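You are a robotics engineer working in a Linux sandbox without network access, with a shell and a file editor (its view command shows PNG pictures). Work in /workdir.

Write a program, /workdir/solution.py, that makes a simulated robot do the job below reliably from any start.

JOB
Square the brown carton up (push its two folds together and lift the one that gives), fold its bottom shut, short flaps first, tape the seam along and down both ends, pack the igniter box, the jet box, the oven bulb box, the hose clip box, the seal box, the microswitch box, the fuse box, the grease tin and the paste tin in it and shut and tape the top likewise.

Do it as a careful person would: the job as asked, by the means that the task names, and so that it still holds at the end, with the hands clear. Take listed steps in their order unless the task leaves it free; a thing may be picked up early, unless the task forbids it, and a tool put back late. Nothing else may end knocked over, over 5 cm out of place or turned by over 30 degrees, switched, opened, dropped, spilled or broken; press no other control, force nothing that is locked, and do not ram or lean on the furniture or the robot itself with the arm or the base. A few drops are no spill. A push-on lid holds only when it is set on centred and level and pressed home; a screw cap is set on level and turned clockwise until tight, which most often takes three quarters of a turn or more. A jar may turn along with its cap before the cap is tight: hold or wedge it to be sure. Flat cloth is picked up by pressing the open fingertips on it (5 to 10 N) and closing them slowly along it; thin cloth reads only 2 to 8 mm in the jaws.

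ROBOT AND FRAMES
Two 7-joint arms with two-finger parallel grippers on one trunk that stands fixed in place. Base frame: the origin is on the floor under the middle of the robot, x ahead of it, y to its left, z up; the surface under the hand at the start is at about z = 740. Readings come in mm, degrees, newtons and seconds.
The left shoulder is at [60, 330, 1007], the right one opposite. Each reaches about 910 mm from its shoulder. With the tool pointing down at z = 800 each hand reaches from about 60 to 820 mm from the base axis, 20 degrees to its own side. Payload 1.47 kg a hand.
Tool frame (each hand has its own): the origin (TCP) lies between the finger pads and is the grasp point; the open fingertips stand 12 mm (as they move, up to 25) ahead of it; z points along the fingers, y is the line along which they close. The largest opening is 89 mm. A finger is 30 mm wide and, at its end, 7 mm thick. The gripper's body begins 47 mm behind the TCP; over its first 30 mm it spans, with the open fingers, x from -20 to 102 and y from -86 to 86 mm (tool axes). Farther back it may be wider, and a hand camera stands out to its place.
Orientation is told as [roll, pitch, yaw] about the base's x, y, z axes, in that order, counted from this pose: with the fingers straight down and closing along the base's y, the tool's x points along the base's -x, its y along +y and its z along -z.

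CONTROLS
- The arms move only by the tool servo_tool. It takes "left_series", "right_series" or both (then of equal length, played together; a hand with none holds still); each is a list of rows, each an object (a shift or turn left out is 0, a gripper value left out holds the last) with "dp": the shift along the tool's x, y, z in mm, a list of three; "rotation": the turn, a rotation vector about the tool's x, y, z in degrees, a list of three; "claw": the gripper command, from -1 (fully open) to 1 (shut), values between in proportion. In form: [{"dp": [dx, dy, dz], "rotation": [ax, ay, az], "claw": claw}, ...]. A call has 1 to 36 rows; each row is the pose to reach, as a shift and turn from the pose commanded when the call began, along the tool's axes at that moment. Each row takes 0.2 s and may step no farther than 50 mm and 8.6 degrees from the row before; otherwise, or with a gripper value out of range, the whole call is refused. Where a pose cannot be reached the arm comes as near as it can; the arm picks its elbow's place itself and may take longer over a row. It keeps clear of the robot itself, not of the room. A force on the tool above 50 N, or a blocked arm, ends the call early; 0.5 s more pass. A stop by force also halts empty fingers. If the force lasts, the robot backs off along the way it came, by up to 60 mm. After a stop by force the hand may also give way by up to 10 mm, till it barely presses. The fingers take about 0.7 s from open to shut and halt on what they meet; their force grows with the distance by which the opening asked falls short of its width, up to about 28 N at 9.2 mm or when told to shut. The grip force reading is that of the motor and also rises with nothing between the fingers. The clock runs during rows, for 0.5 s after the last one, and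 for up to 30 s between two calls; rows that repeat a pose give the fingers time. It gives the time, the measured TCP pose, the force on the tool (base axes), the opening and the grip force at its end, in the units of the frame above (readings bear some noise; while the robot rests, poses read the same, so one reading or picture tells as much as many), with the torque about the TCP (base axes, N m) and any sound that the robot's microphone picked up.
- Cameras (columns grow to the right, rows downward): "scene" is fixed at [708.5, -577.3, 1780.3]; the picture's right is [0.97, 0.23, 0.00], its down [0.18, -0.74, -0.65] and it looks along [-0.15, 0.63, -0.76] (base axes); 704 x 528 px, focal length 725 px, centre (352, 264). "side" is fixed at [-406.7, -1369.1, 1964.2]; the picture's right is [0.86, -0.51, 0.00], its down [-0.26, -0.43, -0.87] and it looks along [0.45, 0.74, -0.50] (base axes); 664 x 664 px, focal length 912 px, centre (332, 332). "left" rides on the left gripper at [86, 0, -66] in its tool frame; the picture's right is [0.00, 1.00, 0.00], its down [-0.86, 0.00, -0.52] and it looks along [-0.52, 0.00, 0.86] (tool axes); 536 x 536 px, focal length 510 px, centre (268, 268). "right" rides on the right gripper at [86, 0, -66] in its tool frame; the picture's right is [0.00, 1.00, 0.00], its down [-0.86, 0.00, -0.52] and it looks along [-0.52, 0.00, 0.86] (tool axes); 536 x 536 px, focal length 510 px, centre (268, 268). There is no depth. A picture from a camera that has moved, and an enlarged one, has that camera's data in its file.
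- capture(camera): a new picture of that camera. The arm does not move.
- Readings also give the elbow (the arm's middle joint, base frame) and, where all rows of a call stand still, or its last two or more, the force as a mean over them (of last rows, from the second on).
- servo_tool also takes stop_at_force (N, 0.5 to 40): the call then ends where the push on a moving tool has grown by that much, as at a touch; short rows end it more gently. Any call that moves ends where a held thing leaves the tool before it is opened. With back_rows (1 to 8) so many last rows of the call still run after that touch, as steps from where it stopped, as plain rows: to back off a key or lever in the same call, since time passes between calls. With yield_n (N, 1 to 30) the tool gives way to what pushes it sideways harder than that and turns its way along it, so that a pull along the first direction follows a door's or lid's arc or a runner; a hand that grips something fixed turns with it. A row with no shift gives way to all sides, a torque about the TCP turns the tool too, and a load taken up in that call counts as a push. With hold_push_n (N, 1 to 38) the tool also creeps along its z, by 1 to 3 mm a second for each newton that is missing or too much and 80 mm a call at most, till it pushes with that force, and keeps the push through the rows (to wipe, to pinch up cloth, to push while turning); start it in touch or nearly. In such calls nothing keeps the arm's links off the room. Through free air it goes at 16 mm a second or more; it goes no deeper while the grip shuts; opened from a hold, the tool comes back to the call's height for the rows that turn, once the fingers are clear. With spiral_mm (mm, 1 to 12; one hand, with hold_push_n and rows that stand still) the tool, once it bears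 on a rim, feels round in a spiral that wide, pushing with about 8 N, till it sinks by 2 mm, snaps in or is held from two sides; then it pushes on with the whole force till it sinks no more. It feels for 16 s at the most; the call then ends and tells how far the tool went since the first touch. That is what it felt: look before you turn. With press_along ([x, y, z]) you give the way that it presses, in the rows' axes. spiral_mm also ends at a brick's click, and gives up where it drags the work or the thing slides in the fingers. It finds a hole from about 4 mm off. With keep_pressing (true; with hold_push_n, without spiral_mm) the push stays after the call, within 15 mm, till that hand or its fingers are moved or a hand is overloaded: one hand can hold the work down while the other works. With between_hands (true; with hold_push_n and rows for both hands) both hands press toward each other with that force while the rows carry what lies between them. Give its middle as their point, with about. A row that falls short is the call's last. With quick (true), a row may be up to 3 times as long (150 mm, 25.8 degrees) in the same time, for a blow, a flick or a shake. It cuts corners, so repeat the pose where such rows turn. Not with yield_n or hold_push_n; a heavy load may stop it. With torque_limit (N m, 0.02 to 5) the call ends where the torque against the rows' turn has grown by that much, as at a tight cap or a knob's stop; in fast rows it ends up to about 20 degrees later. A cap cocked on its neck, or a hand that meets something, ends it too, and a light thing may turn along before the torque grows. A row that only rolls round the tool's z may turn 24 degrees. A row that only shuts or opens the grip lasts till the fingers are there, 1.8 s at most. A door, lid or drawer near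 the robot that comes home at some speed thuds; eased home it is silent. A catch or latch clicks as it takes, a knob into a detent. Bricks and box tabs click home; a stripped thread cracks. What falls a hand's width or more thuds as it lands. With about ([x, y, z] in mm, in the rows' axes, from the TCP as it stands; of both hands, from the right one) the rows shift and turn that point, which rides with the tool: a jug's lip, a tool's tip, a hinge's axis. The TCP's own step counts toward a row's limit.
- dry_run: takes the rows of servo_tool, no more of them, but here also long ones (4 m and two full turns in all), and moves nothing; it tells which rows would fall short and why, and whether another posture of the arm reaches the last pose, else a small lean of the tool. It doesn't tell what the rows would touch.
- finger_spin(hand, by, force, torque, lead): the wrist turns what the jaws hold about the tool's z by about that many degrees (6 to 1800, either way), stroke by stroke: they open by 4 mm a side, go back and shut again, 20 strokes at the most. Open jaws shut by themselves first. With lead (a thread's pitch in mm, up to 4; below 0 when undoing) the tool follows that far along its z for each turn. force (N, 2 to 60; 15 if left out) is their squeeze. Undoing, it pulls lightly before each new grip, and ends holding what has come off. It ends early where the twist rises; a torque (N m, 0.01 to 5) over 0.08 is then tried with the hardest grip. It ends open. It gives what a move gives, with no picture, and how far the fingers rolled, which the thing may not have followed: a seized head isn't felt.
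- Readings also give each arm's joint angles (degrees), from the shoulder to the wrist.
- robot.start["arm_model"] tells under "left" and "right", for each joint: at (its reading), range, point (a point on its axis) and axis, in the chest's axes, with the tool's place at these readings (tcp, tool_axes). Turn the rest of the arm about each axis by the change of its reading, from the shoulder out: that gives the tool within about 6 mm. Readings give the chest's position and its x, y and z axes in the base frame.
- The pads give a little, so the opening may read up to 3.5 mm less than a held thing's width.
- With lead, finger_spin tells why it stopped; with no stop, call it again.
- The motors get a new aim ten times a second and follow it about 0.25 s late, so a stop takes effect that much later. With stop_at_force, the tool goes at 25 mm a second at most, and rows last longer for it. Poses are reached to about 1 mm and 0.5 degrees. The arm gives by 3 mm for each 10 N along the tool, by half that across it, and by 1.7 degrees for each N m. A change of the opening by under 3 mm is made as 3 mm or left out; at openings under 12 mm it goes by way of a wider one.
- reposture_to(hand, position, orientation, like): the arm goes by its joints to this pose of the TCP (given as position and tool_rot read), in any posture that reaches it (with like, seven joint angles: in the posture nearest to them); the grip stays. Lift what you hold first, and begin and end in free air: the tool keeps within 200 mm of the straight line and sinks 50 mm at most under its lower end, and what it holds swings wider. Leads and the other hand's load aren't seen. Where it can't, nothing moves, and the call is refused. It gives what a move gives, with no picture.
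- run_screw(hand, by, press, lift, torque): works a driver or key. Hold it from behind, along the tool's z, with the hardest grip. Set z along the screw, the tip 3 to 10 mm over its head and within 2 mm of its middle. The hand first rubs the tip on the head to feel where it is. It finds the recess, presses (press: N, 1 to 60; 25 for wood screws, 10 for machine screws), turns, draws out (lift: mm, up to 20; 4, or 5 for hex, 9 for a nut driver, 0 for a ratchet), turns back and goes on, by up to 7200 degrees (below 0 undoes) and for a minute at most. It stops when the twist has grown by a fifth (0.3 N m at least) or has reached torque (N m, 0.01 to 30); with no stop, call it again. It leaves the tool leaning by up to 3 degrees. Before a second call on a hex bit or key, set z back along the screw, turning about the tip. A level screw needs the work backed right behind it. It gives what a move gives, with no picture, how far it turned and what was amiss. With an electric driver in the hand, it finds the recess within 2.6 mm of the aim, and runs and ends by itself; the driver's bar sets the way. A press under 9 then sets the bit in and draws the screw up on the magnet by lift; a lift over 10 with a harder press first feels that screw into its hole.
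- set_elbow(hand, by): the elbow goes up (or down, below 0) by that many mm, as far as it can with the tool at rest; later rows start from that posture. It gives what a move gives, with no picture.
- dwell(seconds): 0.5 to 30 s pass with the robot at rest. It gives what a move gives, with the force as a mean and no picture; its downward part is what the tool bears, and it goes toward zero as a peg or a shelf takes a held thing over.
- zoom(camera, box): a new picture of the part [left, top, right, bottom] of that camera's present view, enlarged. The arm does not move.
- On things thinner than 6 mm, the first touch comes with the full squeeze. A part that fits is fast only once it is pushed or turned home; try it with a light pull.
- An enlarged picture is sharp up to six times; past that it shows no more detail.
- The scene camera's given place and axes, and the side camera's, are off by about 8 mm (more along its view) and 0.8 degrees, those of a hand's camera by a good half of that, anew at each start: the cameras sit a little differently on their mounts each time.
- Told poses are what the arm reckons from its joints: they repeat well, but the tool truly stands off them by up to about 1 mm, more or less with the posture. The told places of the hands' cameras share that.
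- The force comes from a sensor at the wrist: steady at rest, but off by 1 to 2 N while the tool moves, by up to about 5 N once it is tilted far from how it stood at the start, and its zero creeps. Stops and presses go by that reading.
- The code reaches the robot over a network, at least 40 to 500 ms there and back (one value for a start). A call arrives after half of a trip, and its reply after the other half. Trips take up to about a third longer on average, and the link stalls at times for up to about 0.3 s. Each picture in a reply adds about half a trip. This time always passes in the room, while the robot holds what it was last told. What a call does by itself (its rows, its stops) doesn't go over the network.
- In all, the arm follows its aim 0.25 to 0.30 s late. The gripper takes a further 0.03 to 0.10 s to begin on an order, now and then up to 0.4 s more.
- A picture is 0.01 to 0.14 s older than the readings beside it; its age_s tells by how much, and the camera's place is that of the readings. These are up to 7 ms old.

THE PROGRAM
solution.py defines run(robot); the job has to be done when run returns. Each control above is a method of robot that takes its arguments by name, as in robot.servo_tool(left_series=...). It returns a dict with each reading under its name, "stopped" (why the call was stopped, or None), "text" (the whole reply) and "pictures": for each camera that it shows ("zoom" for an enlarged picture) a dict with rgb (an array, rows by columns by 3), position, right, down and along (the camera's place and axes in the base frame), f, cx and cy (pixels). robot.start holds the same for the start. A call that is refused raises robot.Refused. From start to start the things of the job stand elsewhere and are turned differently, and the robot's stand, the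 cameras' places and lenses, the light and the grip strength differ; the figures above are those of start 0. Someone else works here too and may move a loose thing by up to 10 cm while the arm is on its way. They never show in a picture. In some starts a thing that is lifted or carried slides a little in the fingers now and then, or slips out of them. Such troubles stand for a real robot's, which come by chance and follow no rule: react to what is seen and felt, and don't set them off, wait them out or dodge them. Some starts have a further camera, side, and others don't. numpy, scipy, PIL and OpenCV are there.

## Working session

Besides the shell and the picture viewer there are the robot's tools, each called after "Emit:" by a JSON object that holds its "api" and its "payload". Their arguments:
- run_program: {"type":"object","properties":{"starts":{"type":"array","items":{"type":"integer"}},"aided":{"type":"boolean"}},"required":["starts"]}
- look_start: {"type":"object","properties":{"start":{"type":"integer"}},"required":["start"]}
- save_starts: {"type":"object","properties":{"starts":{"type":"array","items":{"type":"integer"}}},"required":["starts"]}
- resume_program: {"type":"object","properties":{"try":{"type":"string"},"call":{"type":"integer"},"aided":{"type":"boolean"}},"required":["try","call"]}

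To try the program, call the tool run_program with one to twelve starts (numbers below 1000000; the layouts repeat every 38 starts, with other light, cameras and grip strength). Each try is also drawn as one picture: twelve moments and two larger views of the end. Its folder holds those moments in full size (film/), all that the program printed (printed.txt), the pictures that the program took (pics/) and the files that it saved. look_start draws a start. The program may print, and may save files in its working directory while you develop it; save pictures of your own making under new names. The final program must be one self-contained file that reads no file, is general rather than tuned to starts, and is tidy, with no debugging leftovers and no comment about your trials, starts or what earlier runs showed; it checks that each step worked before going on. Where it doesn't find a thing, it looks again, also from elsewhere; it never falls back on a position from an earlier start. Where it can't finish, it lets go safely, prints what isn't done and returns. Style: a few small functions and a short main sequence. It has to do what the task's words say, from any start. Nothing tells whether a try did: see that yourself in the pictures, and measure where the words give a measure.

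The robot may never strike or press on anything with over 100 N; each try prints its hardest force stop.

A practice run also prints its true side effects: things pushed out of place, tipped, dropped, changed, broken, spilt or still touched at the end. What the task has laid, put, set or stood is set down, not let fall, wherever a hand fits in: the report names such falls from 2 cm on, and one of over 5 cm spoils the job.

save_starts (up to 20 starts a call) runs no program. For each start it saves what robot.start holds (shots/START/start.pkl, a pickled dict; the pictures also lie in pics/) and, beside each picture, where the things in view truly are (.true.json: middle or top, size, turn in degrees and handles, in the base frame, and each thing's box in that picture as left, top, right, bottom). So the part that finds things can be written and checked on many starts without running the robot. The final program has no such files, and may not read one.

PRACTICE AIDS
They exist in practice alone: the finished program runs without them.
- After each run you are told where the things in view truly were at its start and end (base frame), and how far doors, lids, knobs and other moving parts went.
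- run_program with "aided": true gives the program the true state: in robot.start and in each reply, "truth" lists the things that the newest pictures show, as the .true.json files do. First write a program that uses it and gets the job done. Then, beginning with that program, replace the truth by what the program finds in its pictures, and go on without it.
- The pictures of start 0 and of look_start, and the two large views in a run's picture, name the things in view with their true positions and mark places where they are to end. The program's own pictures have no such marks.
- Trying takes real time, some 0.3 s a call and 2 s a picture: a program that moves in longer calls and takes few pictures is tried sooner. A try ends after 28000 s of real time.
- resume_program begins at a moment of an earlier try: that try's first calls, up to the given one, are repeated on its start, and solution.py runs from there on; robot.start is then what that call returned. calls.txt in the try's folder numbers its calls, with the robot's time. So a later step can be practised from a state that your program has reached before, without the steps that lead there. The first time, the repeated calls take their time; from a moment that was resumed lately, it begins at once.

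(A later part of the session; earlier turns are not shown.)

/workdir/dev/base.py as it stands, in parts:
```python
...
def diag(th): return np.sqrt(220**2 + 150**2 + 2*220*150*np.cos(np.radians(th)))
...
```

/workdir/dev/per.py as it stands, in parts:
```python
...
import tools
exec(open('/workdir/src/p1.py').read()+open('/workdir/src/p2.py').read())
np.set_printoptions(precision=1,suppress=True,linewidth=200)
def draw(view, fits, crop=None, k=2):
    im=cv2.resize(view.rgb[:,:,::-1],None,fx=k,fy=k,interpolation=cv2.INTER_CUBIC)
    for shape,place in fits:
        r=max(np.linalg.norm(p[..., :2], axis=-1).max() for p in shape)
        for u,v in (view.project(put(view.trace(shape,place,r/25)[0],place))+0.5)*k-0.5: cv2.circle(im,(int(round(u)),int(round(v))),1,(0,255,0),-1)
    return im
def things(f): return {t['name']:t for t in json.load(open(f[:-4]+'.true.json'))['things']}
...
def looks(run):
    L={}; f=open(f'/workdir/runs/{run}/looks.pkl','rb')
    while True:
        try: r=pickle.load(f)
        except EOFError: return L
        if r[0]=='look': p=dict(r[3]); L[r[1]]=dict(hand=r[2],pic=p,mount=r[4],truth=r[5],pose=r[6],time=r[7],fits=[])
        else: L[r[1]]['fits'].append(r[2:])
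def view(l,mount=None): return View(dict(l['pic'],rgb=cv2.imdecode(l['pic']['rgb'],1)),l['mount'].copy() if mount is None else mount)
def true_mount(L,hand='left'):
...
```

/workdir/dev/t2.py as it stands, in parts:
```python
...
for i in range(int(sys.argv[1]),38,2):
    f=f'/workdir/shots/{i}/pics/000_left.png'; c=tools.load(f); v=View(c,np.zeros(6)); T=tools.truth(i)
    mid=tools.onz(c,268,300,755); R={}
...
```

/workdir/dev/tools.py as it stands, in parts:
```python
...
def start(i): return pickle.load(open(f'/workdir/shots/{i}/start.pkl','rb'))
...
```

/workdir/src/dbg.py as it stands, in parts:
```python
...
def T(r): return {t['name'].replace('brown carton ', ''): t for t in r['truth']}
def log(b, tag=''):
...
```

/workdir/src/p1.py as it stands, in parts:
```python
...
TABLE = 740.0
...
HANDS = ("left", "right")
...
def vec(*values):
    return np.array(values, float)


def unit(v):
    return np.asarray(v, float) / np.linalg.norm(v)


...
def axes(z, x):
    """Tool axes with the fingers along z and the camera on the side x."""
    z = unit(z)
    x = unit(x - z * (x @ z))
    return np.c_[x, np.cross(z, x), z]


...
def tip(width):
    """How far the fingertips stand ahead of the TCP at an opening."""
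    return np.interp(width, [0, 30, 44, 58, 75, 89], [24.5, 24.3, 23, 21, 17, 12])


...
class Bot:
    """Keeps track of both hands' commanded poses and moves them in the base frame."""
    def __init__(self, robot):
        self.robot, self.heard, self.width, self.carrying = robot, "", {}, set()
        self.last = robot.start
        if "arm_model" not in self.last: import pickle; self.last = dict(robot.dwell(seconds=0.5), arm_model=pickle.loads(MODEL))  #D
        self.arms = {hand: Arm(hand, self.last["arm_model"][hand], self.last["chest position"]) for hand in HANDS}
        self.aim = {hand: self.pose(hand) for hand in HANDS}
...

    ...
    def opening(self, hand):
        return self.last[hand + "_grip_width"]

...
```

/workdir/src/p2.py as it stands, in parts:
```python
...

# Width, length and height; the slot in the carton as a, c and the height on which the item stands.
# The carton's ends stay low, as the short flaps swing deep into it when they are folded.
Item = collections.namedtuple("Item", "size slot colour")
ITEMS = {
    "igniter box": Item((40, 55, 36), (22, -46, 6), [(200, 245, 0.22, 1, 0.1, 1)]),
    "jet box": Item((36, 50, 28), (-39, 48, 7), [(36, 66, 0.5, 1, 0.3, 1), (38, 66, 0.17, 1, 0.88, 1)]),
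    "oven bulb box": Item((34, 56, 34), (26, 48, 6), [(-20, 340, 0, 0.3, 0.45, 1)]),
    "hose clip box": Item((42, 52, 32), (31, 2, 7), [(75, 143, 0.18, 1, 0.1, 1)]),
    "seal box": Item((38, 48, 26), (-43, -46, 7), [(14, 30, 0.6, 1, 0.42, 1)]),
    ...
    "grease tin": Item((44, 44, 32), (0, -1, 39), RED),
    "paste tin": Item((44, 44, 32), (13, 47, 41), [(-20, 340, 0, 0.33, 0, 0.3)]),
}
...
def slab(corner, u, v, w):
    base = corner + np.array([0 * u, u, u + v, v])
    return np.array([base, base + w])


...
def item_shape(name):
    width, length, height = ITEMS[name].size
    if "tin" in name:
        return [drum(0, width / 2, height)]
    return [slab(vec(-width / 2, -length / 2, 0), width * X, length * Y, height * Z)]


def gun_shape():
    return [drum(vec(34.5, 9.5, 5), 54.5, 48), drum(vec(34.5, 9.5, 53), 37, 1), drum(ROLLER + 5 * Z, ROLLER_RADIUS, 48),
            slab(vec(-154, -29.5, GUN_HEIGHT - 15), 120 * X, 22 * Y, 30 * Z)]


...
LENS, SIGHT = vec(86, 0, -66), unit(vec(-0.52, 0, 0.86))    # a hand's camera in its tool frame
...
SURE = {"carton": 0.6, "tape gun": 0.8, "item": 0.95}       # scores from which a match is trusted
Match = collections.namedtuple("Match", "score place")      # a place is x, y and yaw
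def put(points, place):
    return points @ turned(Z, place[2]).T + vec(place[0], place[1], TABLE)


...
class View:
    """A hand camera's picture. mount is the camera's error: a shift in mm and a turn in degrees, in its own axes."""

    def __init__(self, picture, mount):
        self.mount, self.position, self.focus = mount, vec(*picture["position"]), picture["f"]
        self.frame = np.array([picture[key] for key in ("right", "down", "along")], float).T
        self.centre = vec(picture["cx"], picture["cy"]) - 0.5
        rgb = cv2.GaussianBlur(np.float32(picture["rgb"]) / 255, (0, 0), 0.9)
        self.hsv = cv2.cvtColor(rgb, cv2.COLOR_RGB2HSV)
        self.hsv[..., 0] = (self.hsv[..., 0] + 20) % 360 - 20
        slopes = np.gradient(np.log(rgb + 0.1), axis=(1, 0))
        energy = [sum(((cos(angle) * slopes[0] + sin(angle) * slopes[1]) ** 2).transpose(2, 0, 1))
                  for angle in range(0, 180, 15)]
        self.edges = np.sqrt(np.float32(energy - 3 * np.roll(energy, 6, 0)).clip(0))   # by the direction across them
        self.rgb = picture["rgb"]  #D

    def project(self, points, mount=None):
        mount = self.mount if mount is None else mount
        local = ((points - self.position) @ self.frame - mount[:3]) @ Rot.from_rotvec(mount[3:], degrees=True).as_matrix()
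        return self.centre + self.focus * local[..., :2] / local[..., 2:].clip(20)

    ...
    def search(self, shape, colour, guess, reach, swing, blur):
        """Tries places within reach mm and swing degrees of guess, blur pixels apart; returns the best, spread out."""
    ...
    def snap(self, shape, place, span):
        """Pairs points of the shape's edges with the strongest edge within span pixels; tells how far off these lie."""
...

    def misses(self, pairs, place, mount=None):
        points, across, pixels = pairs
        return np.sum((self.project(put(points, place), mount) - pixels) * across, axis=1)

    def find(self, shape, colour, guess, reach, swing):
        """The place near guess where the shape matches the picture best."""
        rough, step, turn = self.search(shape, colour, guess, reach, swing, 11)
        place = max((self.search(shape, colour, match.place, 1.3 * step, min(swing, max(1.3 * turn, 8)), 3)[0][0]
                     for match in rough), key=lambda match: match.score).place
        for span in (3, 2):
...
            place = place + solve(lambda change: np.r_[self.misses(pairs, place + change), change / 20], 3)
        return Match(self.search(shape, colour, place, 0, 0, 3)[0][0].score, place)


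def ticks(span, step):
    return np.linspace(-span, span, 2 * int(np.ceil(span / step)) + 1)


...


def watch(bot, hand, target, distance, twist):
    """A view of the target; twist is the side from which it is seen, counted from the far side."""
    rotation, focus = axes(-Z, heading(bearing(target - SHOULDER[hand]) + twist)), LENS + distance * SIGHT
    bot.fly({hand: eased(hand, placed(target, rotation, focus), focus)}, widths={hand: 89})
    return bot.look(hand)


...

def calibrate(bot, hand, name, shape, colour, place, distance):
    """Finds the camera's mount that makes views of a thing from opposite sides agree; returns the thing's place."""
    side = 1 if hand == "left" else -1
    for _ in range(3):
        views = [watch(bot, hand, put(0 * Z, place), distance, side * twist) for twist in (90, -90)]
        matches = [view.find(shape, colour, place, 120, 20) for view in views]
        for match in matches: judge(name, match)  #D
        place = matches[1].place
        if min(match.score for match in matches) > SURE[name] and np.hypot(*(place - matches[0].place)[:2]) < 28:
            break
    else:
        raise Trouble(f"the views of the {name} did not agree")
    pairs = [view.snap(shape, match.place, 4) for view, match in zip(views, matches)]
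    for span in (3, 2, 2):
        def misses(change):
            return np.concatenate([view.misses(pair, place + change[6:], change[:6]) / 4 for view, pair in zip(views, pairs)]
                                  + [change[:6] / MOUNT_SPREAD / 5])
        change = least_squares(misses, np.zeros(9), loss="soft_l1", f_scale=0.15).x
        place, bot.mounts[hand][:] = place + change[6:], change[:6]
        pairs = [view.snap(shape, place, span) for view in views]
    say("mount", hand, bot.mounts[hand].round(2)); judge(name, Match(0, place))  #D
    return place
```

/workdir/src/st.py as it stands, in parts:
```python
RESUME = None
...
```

View /workdir/v/a.png

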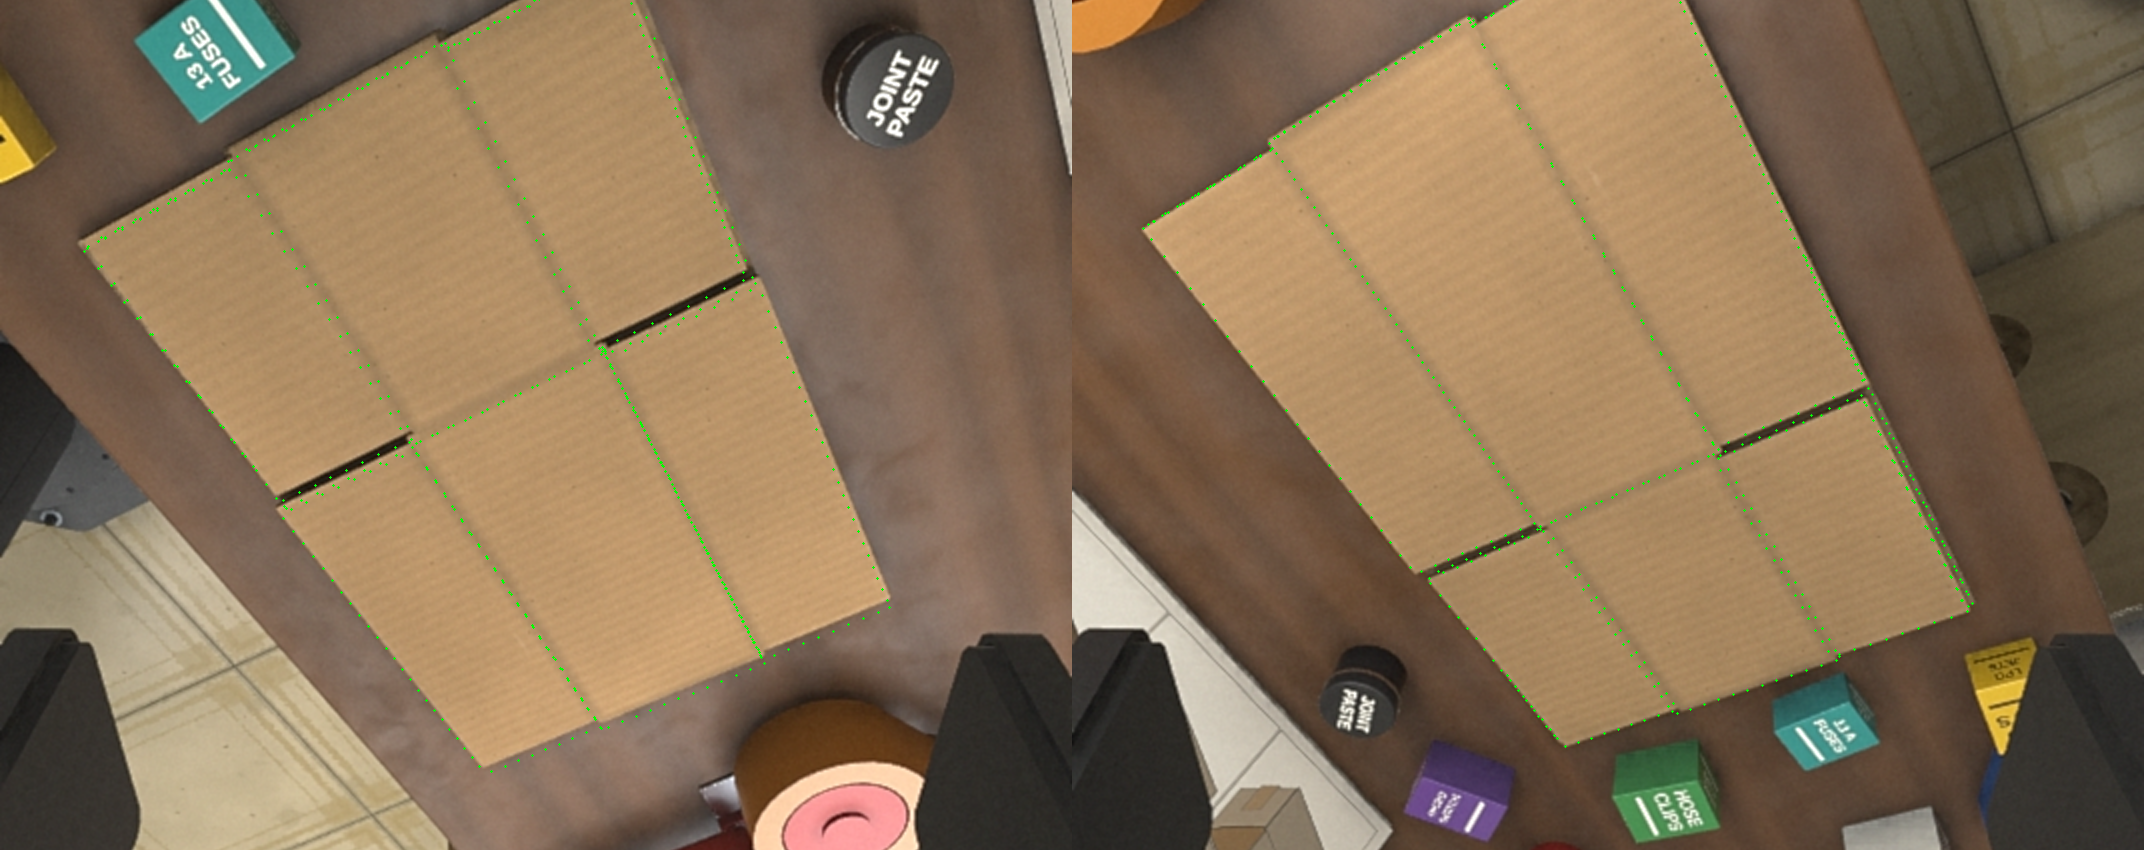

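```bash
cd /workdir/dev; cat > t5.py <<'E'
from per import *
L=looks('042_start20'); m=vec(1.07,2.17,-0.96,0.07,0.13,-0.4)
ims=[]
for k in (2,29):
    v=view(L[k],m); p,R=L[k]['pose']
    w=88.8 if k==2 else 63
    im=cv2.resize((255*(v.rgb[300:,:,::-1]/255)**0.55).astype(np.uint8),None,fx=3,fy=3,interpolation=cv2.INTER_CUBIC)
    for s in (1,-1):
        for x in (15,-15):
            for y,z in ((0,0),(7,0),(0,-9),(7,-9),(13,-9),(0,-20),(0,-40)):
                u=(v.project(p+R@vec(x,s*(w/2+y),tip(w)+z))+0.5-[0,300])*3; cv2.circle(im,tuple(int(a) for a in u),3,(0,255,0) if y==0 else (0,0,255),-1)
    ims.append(im)
cv2.imwrite('/workdir/v/a.png',np.vstack(ims))
E
python3 t5.py
```

```text
(no output)
```

View /workdir/v/a.png

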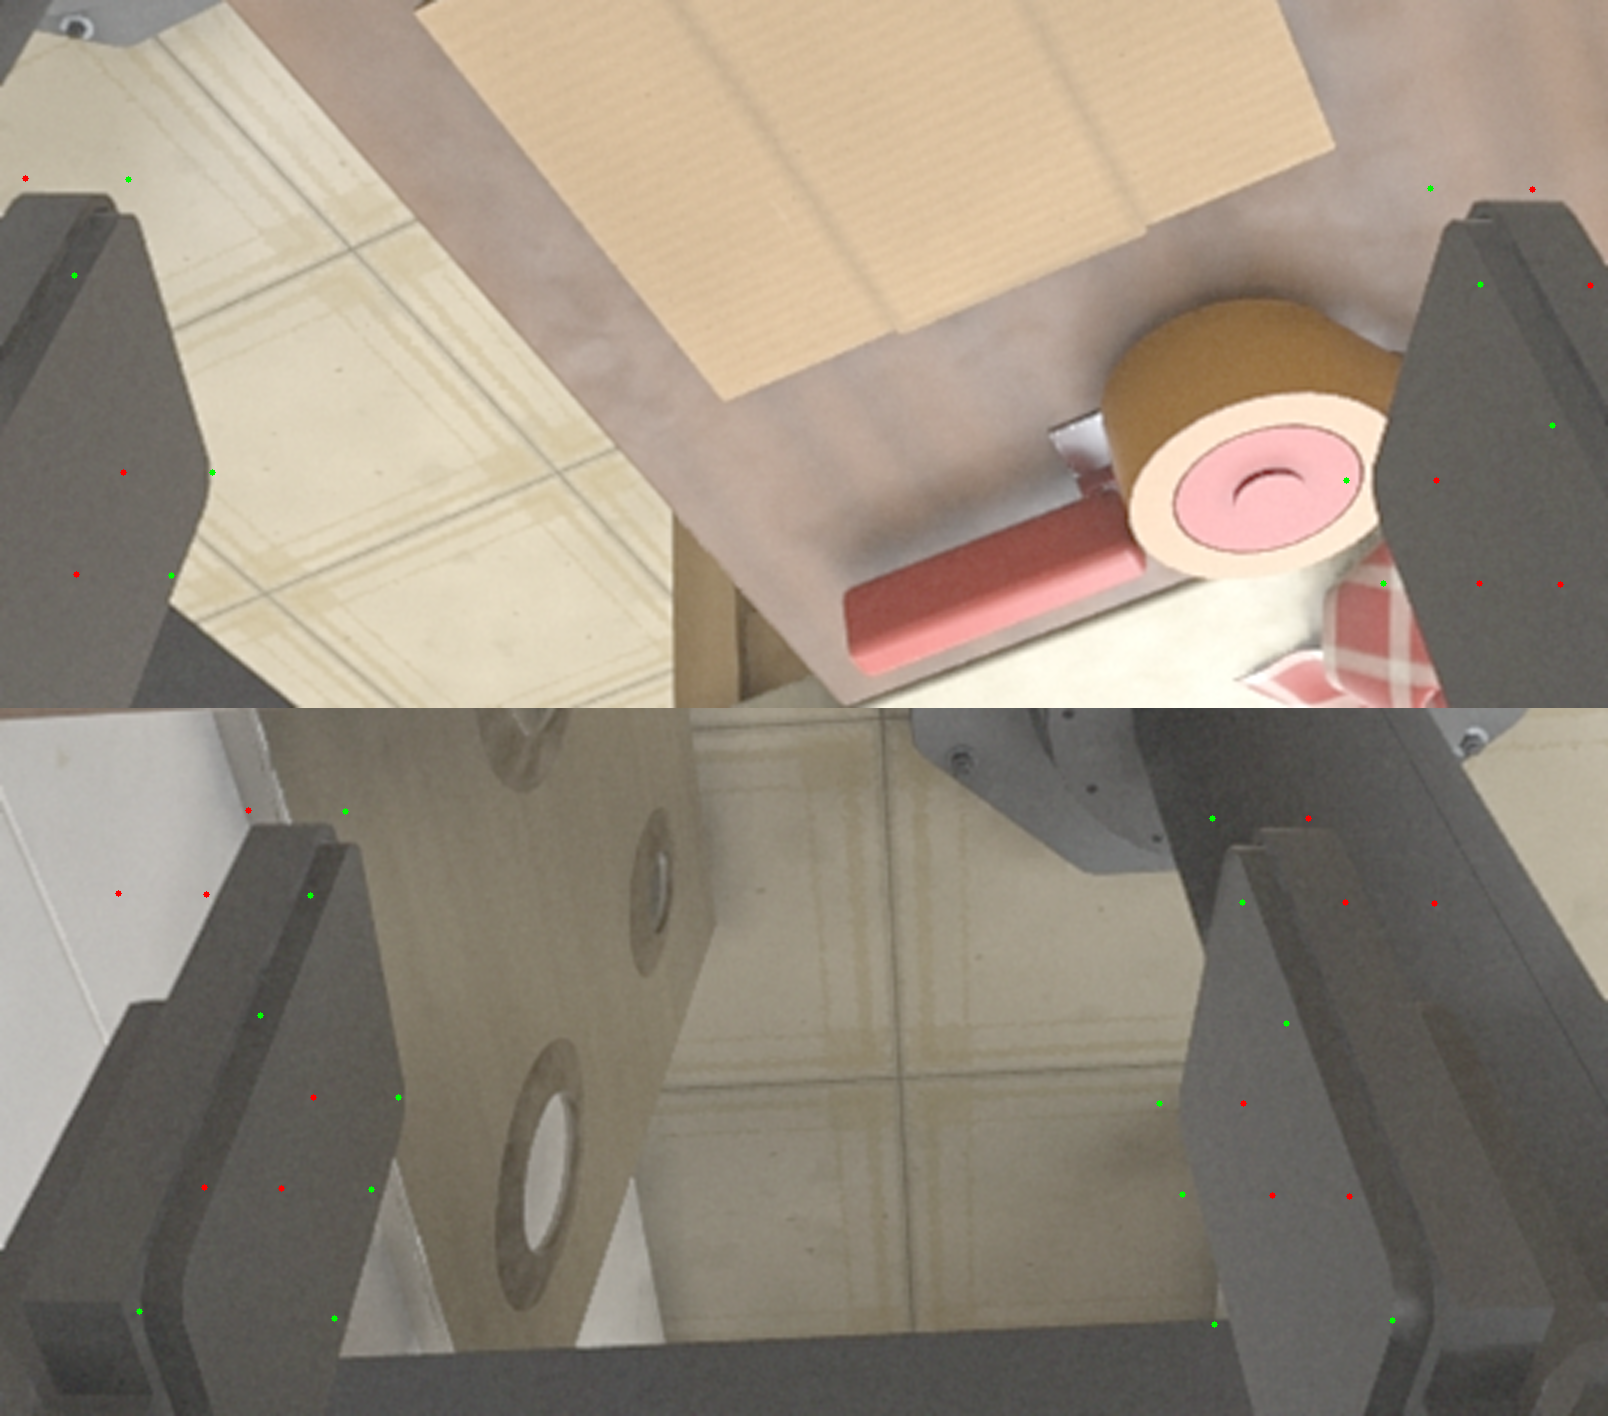

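```bash
cd /workdir; python3 - <<'E'
s=open('src/p2.py').read()
s=s[:s.index('def calibrate(')]+'''def calibrate(bot, hand, picture):
    """Finds the camera's mount from where it sees its own open fingers."""
    view, shape, still = View(picture, bot.mounts[hand], bot.pose(hand)), finger_shape(bot.opening(hand)), np.zeros(3)
    match, rise = max(((view.search([prism + rise * Z for prism in shape], BLACK, still, 11, 0, 5)[0][0], rise)
                       for rise in ticks(11, 1)), key=lambda pair: pair[0].score)
    view.mount[:3] = -vec(*match.place[:2], rise) @ view.frame
    for span in (5, 3, 2):
        pairs = view.snap(shape, still, span)
        view.mount += solve(lambda change: np.r_[view.misses(pairs, still, view.mount + change),
                                                 (view.mount + change) / MOUNT_SPREAD], 6)
    return view, pairs, match.score  #D
'''
s=s.replace('''def solve(misses, unknowns):
    return least_squares(misses, np.zeros(unknowns), loss="cauchy", f_scale=0.7).x
''','''def solve(misses, weights):
    """The change that makes the misses, which may hold outliers, and the weighted change itself small."""
    return least_squares(lambda change: np.r_[np.arctan(misses(change)), change * weights], 0 * weights).x
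''')
s=s.replace('''place + solve(lambda change: np.r_[self.misses(pairs, place + change), change / 20], 3)''','''place + solve(lambda change: self.misses(pairs, place + change), vec(0.05, 0.05, 0.05))''')
s=s.replace('''        view.mount += solve(lambda change: np.r_[view.misses(pairs, still, view.mount + change),
                                                 (view.mount + change) / MOUNT_SPREAD], 6)
''','''        view.mount[:3] += solve(lambda change: view.misses(pairs, still, view.mount + np.r_[change, still]), still + 0.05)
''')
s=s.replace('''    """A hand camera's picture. mount is the camera's error: a shift in mm and a turn in degrees, in its own axes."""

    def __init__(self, picture, mount):
        self.mount, self.position, self.focus = mount, vec(*picture["position"]), picture["f"]
        self.frame = np.array([picture[key] for key in ("right", "down", "along")], float).T
        self.centre = vec(picture["cx"], picture["cy"]) - 0.5
''','''    """A hand camera's picture. mount is the camera's error: a shift in mm and a turn in degrees, in its own axes.

    Shapes are sought on the table, or on the plane through the pose ground."""

    def __init__(self, picture, mount, ground=(TABLE * Z, np.eye(3))):
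        self.mount, self.focus, self.centre = mount, picture["f"], vec(picture["cx"], picture["cy"]) - 0.5
        self.position = (vec(*picture["position"]) - ground[0]) @ ground[1] + TABLE * Z
        self.frame = ground[1].T @ np.array([picture[key] for key in ("right", "down", "along")], float).T
''')
s=s.replace('''def gun_shape():''','''def finger_shape(width):
    h, t, a, b, c, d, e = FP  #D
    pad, end = width / 2 + h, tip(width) + t
    return [prism * (1, side, 1) for side in (1, -1) for prism in (
        slab(vec(-a, pad, end - b), 2 * a * X, c * Y, -38 * Z), slab(vec(-d, pad + c, end), 2 * d * X, e * Y, -45 * Z))]


FP = [0, -0.5, 13, 0.7, 2.3, 14.5, 5.7]  #D
def gun_shape():''')
s=s.replace('''[(-20, 340, 0, 0.33, 0, 0.3)])''','BLACK)').replace('''
# Width, length and''','''BLACK = [(-20, 340, 0, 0.33, 0, 0.3)]

# Width, length and''')
open('src/p2.py','w').write(s)
E
cd dev; cat > t6.py <<'E'
from per import *
import per, multiprocessing
np.set_printoptions(precision=2)
class B:
    def __init__(s,st): s.last=st; s.mounts={h:np.zeros(6) for h in HANDS}
    pose=Bot.pose; opening=Bot.opening
def one(a):
    i,h,fp=a; per.FP[:]=fp; st=tools.start(i); b=B(st); v,pairs,score=calibrate(b,h,st['pictures'][h])
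    # residuals' sensitivity to the model: which corner weights each point has
    shape=finger_shape(b.opening(h)); C=np.concatenate([p.reshape(-1,3) for p in shape]); r=v.misses(pairs,np.zeros(3))
    J=[]
    for k in range(7):
        per.FP[k]+=.01; S2=finger_shape(b.opening(h)); per.FP[k]-=.01; d=np.zeros_like(pairs[0]); best=np.full(len(d),9.)
        for p,q in zip(shape,S2):
            o=p[0,0]; M=np.c_[p[0,1]-o,p[0,3]-o,p[1,0]-o]; u=np.linalg.solve(M,(pairs[0]-o).T).T; bad=np.sort(np.minimum(abs(u),abs(u-1)),1)[:,:2].sum(1)+(u-u.clip(0,1)).__abs__().sum(1)
            o2=q[0,0]; w=bad<best; d[w]=(o2+u@np.c_[q[0,1]-o2,q[0,3]-o2,q[1,0]-o2].T-pairs[0])[w]; best[w]=bad[w]
        J.append((v.misses((pairs[0]+d,*pairs[1:]),np.zeros(3))-r)/.01)
    K=[(v.misses(pairs,np.zeros(3),v.mount+.01*e)-r)/.01 for e in np.eye(6)]
    if (i,h)==(5,'left'): cv2.imwrite('/workdir/v/a.png',draw(v,[(shape,np.zeros(3))],k=3)[950:])
    return v.mount.copy(),score,r,np.array(J).T,np.array(K).T
fp=np.array(per.FP,float)
with multiprocessing.Pool(2) as P:
  for it in range(3):
    R=P.map(one,[(i,h,fp) for i in range(38) for h in HANDS])
    M=np.array([r[0] for r in R]); print(fp,'mean',M.mean(0)[:3],'std',M.std(0)[:3],'res',np.percentile([np.median(abs(r[2])) for r in R],[0,50,90,100]),'score',np.percentile([r[1] for r in R],[0,50,100]),'n',np.percentile([len(r[2]) for r in R],[0,50]))
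    H=np.eye(7)*.5; g=np.zeros(7)
    for m,_,r,J,K in R:
        w=1/(1+(r/.7)**2)/4; A=np.c_[J,K]; Hh=A.T@(A*w[:,None]); gg=A.T@(w*r); Hh[7:,7:]+=np.diag(1/MOUNT_SPREAD**2); gg[7:]+=m/MOUNT_SPREAD**2
        S=Hh[:7,7:]@np.linalg.inv(Hh[7:,7:]); H+=Hh[:7,:7]-S@Hh[7:,:7]; g+=gg[:7]-S@gg[7:]
    fp=fp-np.linalg.solve(H,g)
print(fp); print(M[[22,40]])
E
time OMP_NUM_THREADS=1 python3 t6.py
```

```text
[ 0.  -0.5 13.   0.7  2.3 14.5  5.7] mean [-0.28  0.55 -3.75] std [1.9  3.09 4.58] res [0.02 0.27 0.47 0.61] score [0.35 0.63 0.76] n [ 7. 42.]
[-0.69  1.18 12.76  0.48  2.19 14.29  5.56] mean [-0.19  0.45 -0.5 ] std [1.85 3.16 4.73] res [0.03 0.3  0.47 0.55] score [0.35 0.62 0.77] n [13. 43.]
[-0.74  1.59 12.71  0.37  2.15 14.24  5.55] mean [-0.25  0.25  0.34] std [1.88 3.05 4.85] res [0.15 0.27 0.46 0.7 ] score [0.35 0.62 0.79] n [14.  42.5]
[-0.68  1.49 12.7   0.3   2.12 14.23  5.54]
[[ 2.7   2.92 -1.42  0.    0.    0.  ]
 [-0.51  2.14  2.19  0.    0.    0.  ]]
real	1m8.893s
user	2m4.534s
sys	0m5.539s
```

View /workdir/v/a.png

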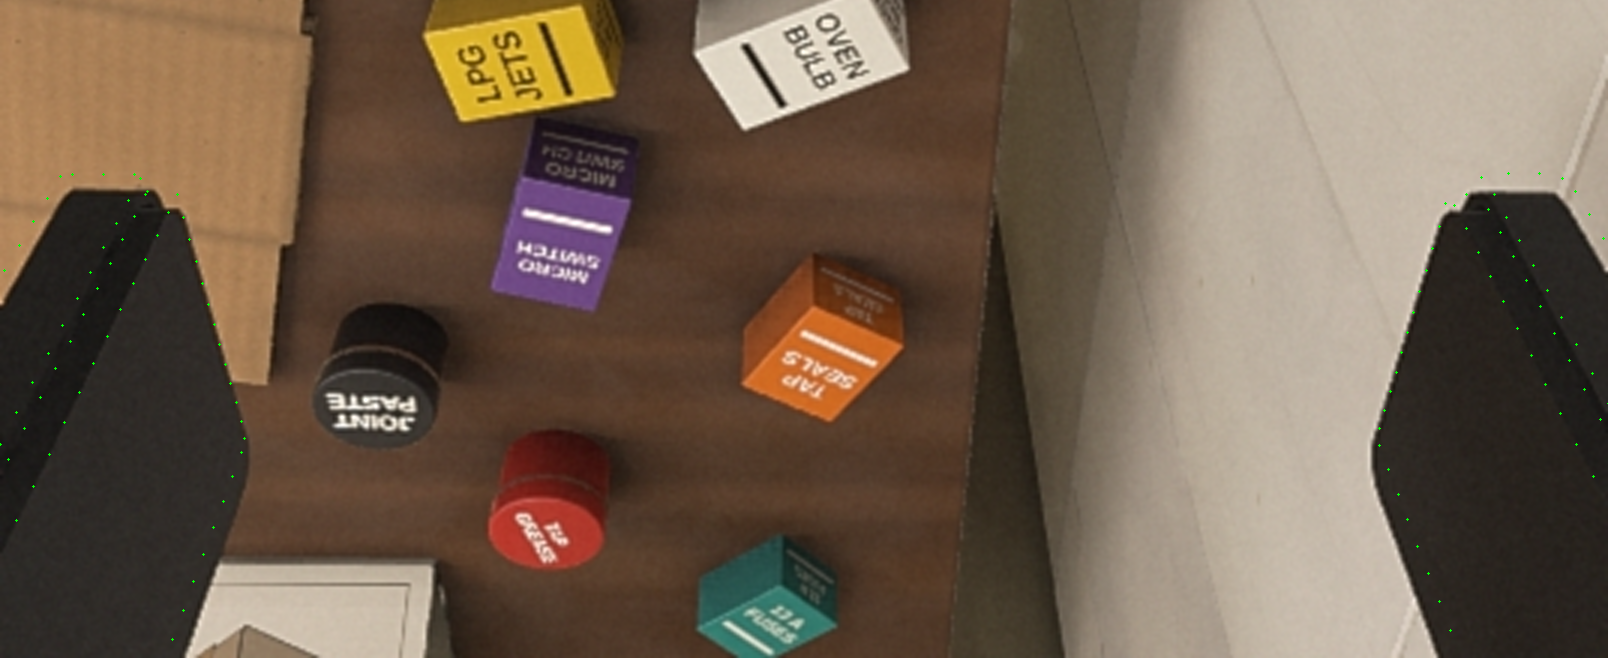

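```bash
cd /workdir; python3 - <<'E'
s=open('src/p2.py').read()
s=s[:s.index('def calibrate(')]+'''def calibrate(picture, pose):
    """By how much a hand's camera sits off its told place, from where it sees the outline of its open fingers."""
    view = View(picture, np.zeros(3), pose)
    line = np.concatenate([np.linspace(first, last, 14)[1:-1] for first, last in FINGER_OUTLINE])
    points = np.array([line, line * (1, -1, 1)]) + TABLE * Z
    run = np.diff(view.project(points).reshape(2, -1, 12, 2), axis=2)[:, :, :1].repeat(12, 2).reshape(2, -1, 2)
    outward = run[..., ::-1] / np.linalg.norm(run, axis=2, keepdims=True) * [[(-1, 1)], [(1, -1)]]
    mount, brightness = np.zeros(3), np.log(view.hsv[..., 2] + 0.05)
    for reach, step in ((12, 1), (2.5, 0.4), (0.8, 0.1)):
        mounts = mount + np.array(list(itertools.product(ticks(reach, step), repeat=3)))
        pixels = view.project(points - (mounts @ view.frame.T)[:, None, None])
        outside, inside = (map_coordinates(brightness, (pixels + (1 + 3 * step) * way * outward).T[::-1], order=1, mode="nearest").T
                           for way in (1, -1))
        scores = np.tanh(outside - inside).mean((1, 2))
        mount = mounts[scores.argmax()]
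    if DEVCAL: return mount, scores.max(), view, points, outward  #D
    return mount
'''
a,b=s.index('def finger_shape'),s.index('def gun_shape')
s=s[:a]+s[b:]
s=s.replace('''MOUNT_SPREAD = vec(2.7, 2.7, 2.7, 0.27, 0.27, 0.27)         # how far off its told place it may sit
''','''FINGER_OUTLINE = [((14.2, 52.5, 0), (14.2, 52.5, 10)), ((14.2, 52, 11.2), (14.2, 47, 11.2)),
                  ((11, 44.4, 11), (-11, 44.4, 11)), ((-12.7, 44.4, 9), (-12.7, 44.4, -6))]
DEVCAL = False  #D
''')
s=s.replace('''mount is the camera's error: a shift in mm and a turn in degrees, in its own axes.''','''mount is how far the camera sits off its told place, in its own axes.''')
s=s.replace('''        self.mount, self.focus, self.centre = mount, picture["f"], vec(picture["cx"], picture["cy"]) - 0.5
        self.position = (vec(*picture["position"]) - ground[0]) @ ground[1] + TABLE * Z
        self.frame = ground[1].T @ np.array([picture[key] for key in ("right", "down", "along")], float).T
''','''        self.focus, self.centre = picture["f"], vec(picture["cx"], picture["cy"]) - 0.5
        self.frame = ground[1].T @ np.array([picture[key] for key in ("right", "down", "along")], float).T
        self.position = (vec(*picture["position"]) - ground[0]) @ ground[1] + TABLE * Z + self.frame @ mount
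''')
s=s.replace('''    def project(self, points, mount=None):
        mount = self.mount if mount is None else mount
        local = ((points - self.position) @ self.frame - mount[:3]) @ Rot.from_rotvec(mount[3:], degrees=True).as_matrix()
''','''    def project(self, points):
        local = (points - self.position) @ self.frame
''')
a,b=s.index('    def misses'),s.index('    def find(')
s=s[:a]+s[b:]
s=s.replace('''            pairs = self.snap(shape, place, span)
            place = place + solve(lambda change: self.misses(pairs, place + change), vec(0.05, 0.05, 0.05))
''','''            points, across, pixels = self.snap(shape, place, span)

            def misses(change):
                offsets = np.sum((self.project(put(points, place + change)) - pixels) * across, axis=1)
                return np.r_[np.arctan(offsets), change / 20]
            place = place + least_squares(misses, np.zeros(3)).x
''')
a,b=s.index('def solve('),s.index('def watch(')
s=s[:a]+s[b:]
open('src/p2.py','w').write(s)
s=open('src/p1.py').read()
s=s.replace("self.mounts = {hand: np.zeros(6) for hand in HANDS}","""self.mounts = {hand: calibrate(robot.start["pictures"][hand], self.pose(hand)) for hand in HANDS} if not RESUME else {}""")
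open('src/p1.py','w').write(s)
E
cd dev; sed -i "s/l\['mount'\].copy() if/l['mount'][:3].copy() if/" per.py; cat > t6.py <<'E'
from per import *
import per, multiprocessing
per.DEVCAL=True; np.set_printoptions(precision=2)
class B:
    def __init__(s,st): s.last=st
    pose=Bot.pose
def one(a):
    i,h,fo=a; per.FINGER_OUTLINE=fo; st=tools.start(i); pic=st['pictures'][h]; m,score,v,pts,out=calibrate(pic,B(st).pose(h))
    px=v.project(pts-v.frame@m); o=np.arange(-8,8.1,.25); P=px[:,:,None]+o[:,None]*out[:,:,None]; ok=((P>2)&(P<533)).all((2,3))
    g=np.diff(map_coordinates(np.log(v.hsv[...,2]+.05),P.T[::-1],order=1).T,axis=2)*ok[...,None]
    G=g.reshape(2,4,2,6,-1).sum((0,3))
    E=[]
    if h=='left':
        w=View(pic,m); T=things(f'/workdir/shots/{i}/pics/000_left.png')
        for n in ITEMS:
            if n in T and 'box' in n:
                t=vec(*T[n]['centre'][:2],T[n]['yaw']); r=w.find(item_shape(n),ITEMS[n].colour,t,8,5)
                if r.score>1.1: E.append([*(r.place-t),*w.project(put(15*Z,t))])
    return m,score,G,E,v.frame,v.position
fo=np.array(per.FINGER_OUTLINE,float)
with multiprocessing.Pool(2) as P:
  for it in range(3):
    R=P.map(one,[(i,h,fo) for i in range(38) for h in HANDS])
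    M=np.array([r[0] for r in R]); print('mean',M.mean(0),'std',M.std(0),'max',abs(M).max(0),'score',np.percentile([r[1] for r in R],[0,10,50,100]))
    G=sum(r[2] for r in R); off=(G.argmax(2)-31.5)*.25; print(off.ravel())
    E=np.array([e for r in R for e in r[3]]); print('items',E[:,:3].mean(0),E[:,:3].std(0),'top',E[E[:,4]<200,:2].mean(0),E[E[:,4]<200,:2].std(0),'low',E[E[:,4]>330,:2].mean(0),E[E[:,4]>330,:2].std(0))
    if it==2: break
    F,pos=R[0][4],R[0][5]-TABLE*Z
    for k in range(4):
        loc=(fo[k]-pos)@F; u=510*loc[:,:2]/loc[:,2:]; run=unit(u[1]-u[0]); n=vec(-run[1],run[0])
        for j in range(2): fo[k,j]+=F[:,:2]@n*(1.5*off[k,j]-.5*off[k,1-j] if k!=1 else off[k].mean())*loc[j,2]/510
    fo-=F@(M.mean(0)*[0,1,1])
print(fo.round(1).tolist()); print(M[[22,40]])
E
time OMP_NUM_THREADS=1 python3 t6.py
```

```text
mean [-0.26  0.46 -0.32] std [2.67 3.15 4.76] max [ 6.1   9.36 14.8 ] score [0.22 0.27 0.33 0.51]
[-0.12 -0.38  0.12  0.38 -0.38 -0.38  3.88  3.88]
items [-0.21  0.16 -0.17] [3.14 2.31 0.62] top [-0.03 -0.08] [1.46 1.66] low [-0.59  0.15] [4.08 2.75]
mean [-0.29  0.13  0.42] std [2.69 3.11 4.84] max [ 5.9  9.1 15.3] score [0.26 0.34 0.44 0.67]
[-0.62 -0.38 -0.12  0.12 -0.12 -0.12 -0.38 -0.12]
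items [-0.56  0.36 -0.16] [3.13 2.27 0.6 ] top [-0.06  0.17] [1.41 1.62] low [-1.12  0.32] [4.04 2.68]
mean [-0.29 -0.06 -0.01] std [2.68 3.15 4.66] max [ 5.9   9.   13.07] score [0.27 0.34 0.44 0.68]
[-0.12 -0.12  0.12  0.12 -0.12 -0.12 -0.12 -0.12]
items [-0.75  0.34 -0.16] [3.15 2.27 0.61] top [-0.37  0.12] [1.47 1.64] low [-1.27  0.3 ] [4.07 2.68]
[[[14.7, 52.4, 0.2], [14.7, 52.4, 10.2]], [[14.8, 52.0, 11.5], [14.8, 47.0, 11.5]], [[11.5, 44.5, 11.2], [-10.5, 44.5, 11.2]], [[-12.4, 43.7, 9.1], [-12.4, 43.7, -5.9]]]
[[ 4.26  1.1   0.1 ]
 [ 0.54  1.54 -0.3 ]]
real	1m27.954s
user	2m40.268s
sys	0m8.550s
```

```bash
cd /workdir/dev; python3 - <<'E'
s=open('../src/p2.py').read(); a=s.index('FINGER_OUTLINE = '); b=s.index('DEVCAL = ')
s=s[:a]+'''FINGER_OUTLINE = [((14.7, 52.4, 0), (14.7, 52.4, 10)), ((14.8, 52, 11.5), (14.8, 47, 11.5)),
                  ((11.5, 44.5, 11.2), (-10.5, 44.5, 11.2)), ((-12.4, 43.7, 9), (-12.4, 43.7, -6))]
'''+s[b:]; open('../src/p2.py','w').write(s)
E
cat > t7.py <<'E'
from per import *
import per
per.DEVCAL=True; np.set_printoptions(precision=1)
class B:
    def __init__(s,st): s.last=st
    pose=Bot.pose
ims=[]
for i in range(38):
    st=tools.start(i); h='left'; pic=st['pictures'][h]; m,score,v,pts,out=calibrate(pic,B(st).pose(h))
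    w=View(pic,m); T=things(f'/workdir/shots/{i}/pics/000_left.png'); V=[]
    for n in ITEMS:
        if n in T and 'box' in n:
            t=vec(*T[n]['centre'][:2],T[n]['yaw']); r=w.find(item_shape(n),ITEMS[n].colour,t,12,5)
            if r.score>1.1: V.append((w.snap(item_shape(n),r.place,2),t))
    def res(c):
        loc=np.concatenate([(put(p[0],t)-w.position)@w.frame for p,t in V])
        fing=vec(0,28,110); R=Rot.from_rotvec(c[:3],degrees=True).as_matrix(); loc=(loc-fing-vec(0,0,c[3]))@R+fing
        return np.sum((w.centre+w.focus*loc[:,:2]/loc[:,2:]-np.concatenate([p[2] for p,t in V]))*np.concatenate([p[1] for p,t in V]),1)
    r=least_squares(res,np.zeros(4),loss='soft_l1')
    if abs(m[2])>5 or abs(r.x[3])>2.5: print(i,st['left_grip_width'],pic['f'],m,'%.2f'%score,len(V),'rot*10,dz',r.x*[10,10,10,1])
    ims.append([*m,*r.x])
A=np.array(ims); print(A.std(0)*10,A.mean(0)*10,np.corrcoef(A[:,2],A[:,6])[0,1])
E
OMP_NUM_THREADS=1 python3 t7.py
```

```text
2 88.7 510.3 [ 1.8 -0.8 -5.7] 0.51 5 rot*10,dz [-1.   2.6 -4.5 -1.1]
10 88.8 510.3 [-1.8 -1.4  9. ] 0.45 5 rot*10,dz [-0.1  2.9  0.5 -0.5]
12 88.8 510.3 [ 4.5 -2.7 10.6] 0.34 5 rot*10,dz [ 0.8 -0.9 -2.1  1.2]
17 88.8 510.3 [-3.6  1.2 -6.5] 0.55 6 rot*10,dz [ 0.8  4.8 -1.   0.4]
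19 88.9 510.3 [-0.1  3.  -5.2] 0.60 5 rot*10,dz [ 0.2  0.8 -3.3 -0.8]
22 88.7 510.3 [-1.5 -2.8  5.3] 0.41 7 rot*10,dz [-3.5  1.9 -3.6 -0.9]
24 88.7 510.3 [-3.8 -1.5  8.5] 0.35 6 rot*10,dz [-2.5  0.5 -1.1  0.2]
29 88.8 510.3 [-2.3 -1.6 10.3] 0.30 6 rot*10,dz [-6.1 -0.7 -5.3  1.6]
32 88.8 510.3 [-3.   0.1  7.9] 0.35 6 rot*10,dz [ 0.1 -7.1 -4.4  0.8]
33 88.8 510.3 [ 0.7 -1.7  7.1] 0.37 2 rot*10,dz [ 2.2 -1.2 -2.9  0.6]
35 88.8 510.3 [ 2.8  3.6 10.2] 0.42 5 rot*10,dz [-2.   1.9 -5.   0.1]
[28.4 30.7 47.1  3.5  3.3  2.9  7.5] [-1.3 -4.4 12.9 -0.8 -0.5 -0.8  1.3] 0.19411317383171953
```

```bash
cd /workdir; grep -E '^#(584|596|621|650|705|708|762|887|997) ' runs/042_start11/log.txt | cut -c1-420; grep -E '^#(480|651|711|766|956|9[89].|100.) ' runs/042_start20/log.txt | cut -c1-520; cd dev; cat > sh.py <<'E'
from per import *
# sh.py run cols size k...
L=looks(sys.argv[1]); n=int(sys.argv[2]); S=int(sys.argv[3]); ims=[]
for k in sys.argv[4:]:
    im=cv2.resize(cv2.imdecode(L[int(k)]['pic']['rgb'],1)[:,:,::-1],(S,S),interpolation=cv2.INTER_AREA); cv2.putText(im,k,(4,16),0,.55,(0,255,255),2); ims.append(im)
ims+=[0*ims[0]]*(-len(ims)%n); cv2.imwrite('/workdir/v/a.png',np.vstack([np.hstack(ims[i:i+n]) for i in range(0,len(ims),n)]))
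E
python3 sh.py 042_start11 4 380 13 14 15 16 17 33 34 42 51 55 57 18
```

```text
#584 STOP F 0,0,0 | -0,-0,-0 front_t=-61 back_t=-61 ERR-l[0, 0, 40]/0 (506, 42, 792, -14, 90) stopped in row 4 (left hand): the held thing left the tool; the commanded pose is now the measured one
#596   down -3 F 0,0,0 | 0,-0,0  (506, 42, 792, -14, 90)
#621   down 22 F -0,0,1 | 0,0,-0 front_t=-61 (506, 42, 792, -14, 90) stopped in row 6 (left hand): the force on the tool changed by as much as was asked; the commanded pose now lies on the row's line, as far along as the tool got
#650   down 7 F 2,0,0 | -0,0,-0 front_t=-61 back_t=-61 (506, 42, 792, -14, 90) stopped in row 9 (left hand): the force on the tool changed by as much as was asked; the commanded pose now lies on the row's line, as far along as the tool got
#705 SOUND F 2,0,0 | -1,-0,-0 front_t=-61 back_t=-61 ERR-l[0, 1, -134]/0 (506, 42, 792, -14, 90) heard: thud stopped in row 10 (left hand): the held thing left the tool; the commanded pose is now the measured one
#705 STOP F 2,0,0 | -1,-0,-0 front_t=-61 back_t=-61 ERR-l[0, 1, -134]/0 (506, 42, 792, -14, 90) heard: thud stopped in row 10 (left hand): the held thing left the tool; the commanded pose is now the measured one
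#708   down 19 F 2,-0,1 | -0,-0,-0 front_t=-61 back_t=-61 (506, 42, 792, -14, 90) stopped in row 6 (left hand): the force on the tool changed by as much as was asked; the commanded pose now lies on the row's line, as far along as the tool got
#762   down 31 F 1,0,0 | 0,-0,0 front_t=-61 back_t=-61 (506, 42, 792, -14, 90) stopped in row 4 (left hand): the force on the tool changed by as much as was asked; the commanded pose now lies on the row's line, as far along as the tool got
#887   down 32 F 0,-0,0 | -0,-0,0 front_t=-61 back_t=-61 (506, 42, 792, -14, 90) stopped in row 4 (left hand): the force on the tool changed by as much as was asked; the commanded pose now lies on the row's line, as far along as the tool got
#997 TROUBLE something was in the hand's way F -0,0,1 | -0,-1,0 back_t=-68 front_t=-66 (506, 42, 792, -14, 90) stopped in row 19 (right hand): the force on the tool changed by as much as was asked; the commanded pose now lies on the row's line, as far along as the tool got
#480 STOP F 1,-0,0 | -1,1,0  ERR-l[3, 11, -1]/0 ERR-r[-4, -11, 0]/0 (598, 51, 792, -15, 90) stopped in row 3 (left hand): the held thing left the tool; the commanded pose is now the measured one
#651   down 7 F -0,-0,-0 | 0,-0,0 back_t=-61 (598, 50, 792, -15, 90) stopped in row 9 (left hand): the force on the tool changed by as much as was asked; the commanded pose now lies on the row's line, as far along as the tool got
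#711   down 18 F 0,1,4 | -0,-0,0 front_t=-61 (598, 50, 792, -15, 90) stopped in row 7 (left hand): the force on the tool changed by as much as was asked; the commanded pose now lies on the row's line, as far along as the tool got
#766   down 8 F 0,-0,-0 | 0,0,0  (598, 50, 792, -15, 90) stopped in row 9 (left hand): the force on the tool changed by as much as was asked; the commanded pose now lies on the row's line, as far along as the tool got
#956 STOP F 0,0,-0 | -0,-0,0 left_t=92 front_t=-61 back_t=-61 ERR-l[0, 0, 9]/0 ERR-r[0, 0, 19]/1 (597, 50, 792, -15, 90) left hand out of reach, approached as far as the arm can: row 1 (row 1: the arm would meet the other arm; short by 11.0 mm and 0.0 degrees)
#956 TROUBLE the left hand could not reach its goal F 0,0,-0 | -0,-0,0 left_t=92 front_t=-61 back_t=-61 (597, 50, 792, -15, 90) left hand out of reach, approached as far as the arm can: row 1 (row 1: the arm would meet the other arm; short by 11.0 mm and 0.0 degrees)
#994 long 30 F 0,-0,0 | -0,1,0 front_t=-61 back_t=-61 left_t=92 (597, 50, 792, -15, 90)
#1002 long F 0,-0,0 | -0,0,1 front_t=-61 back_t=-61 left_t=92 (597, 50, 792, -15, 90)
#1005 long rest F 0,-0,0 | -0,0,0 front_t=-61 back_t=-61 left_t=92 (597, 50, 792, -15, 90)
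```

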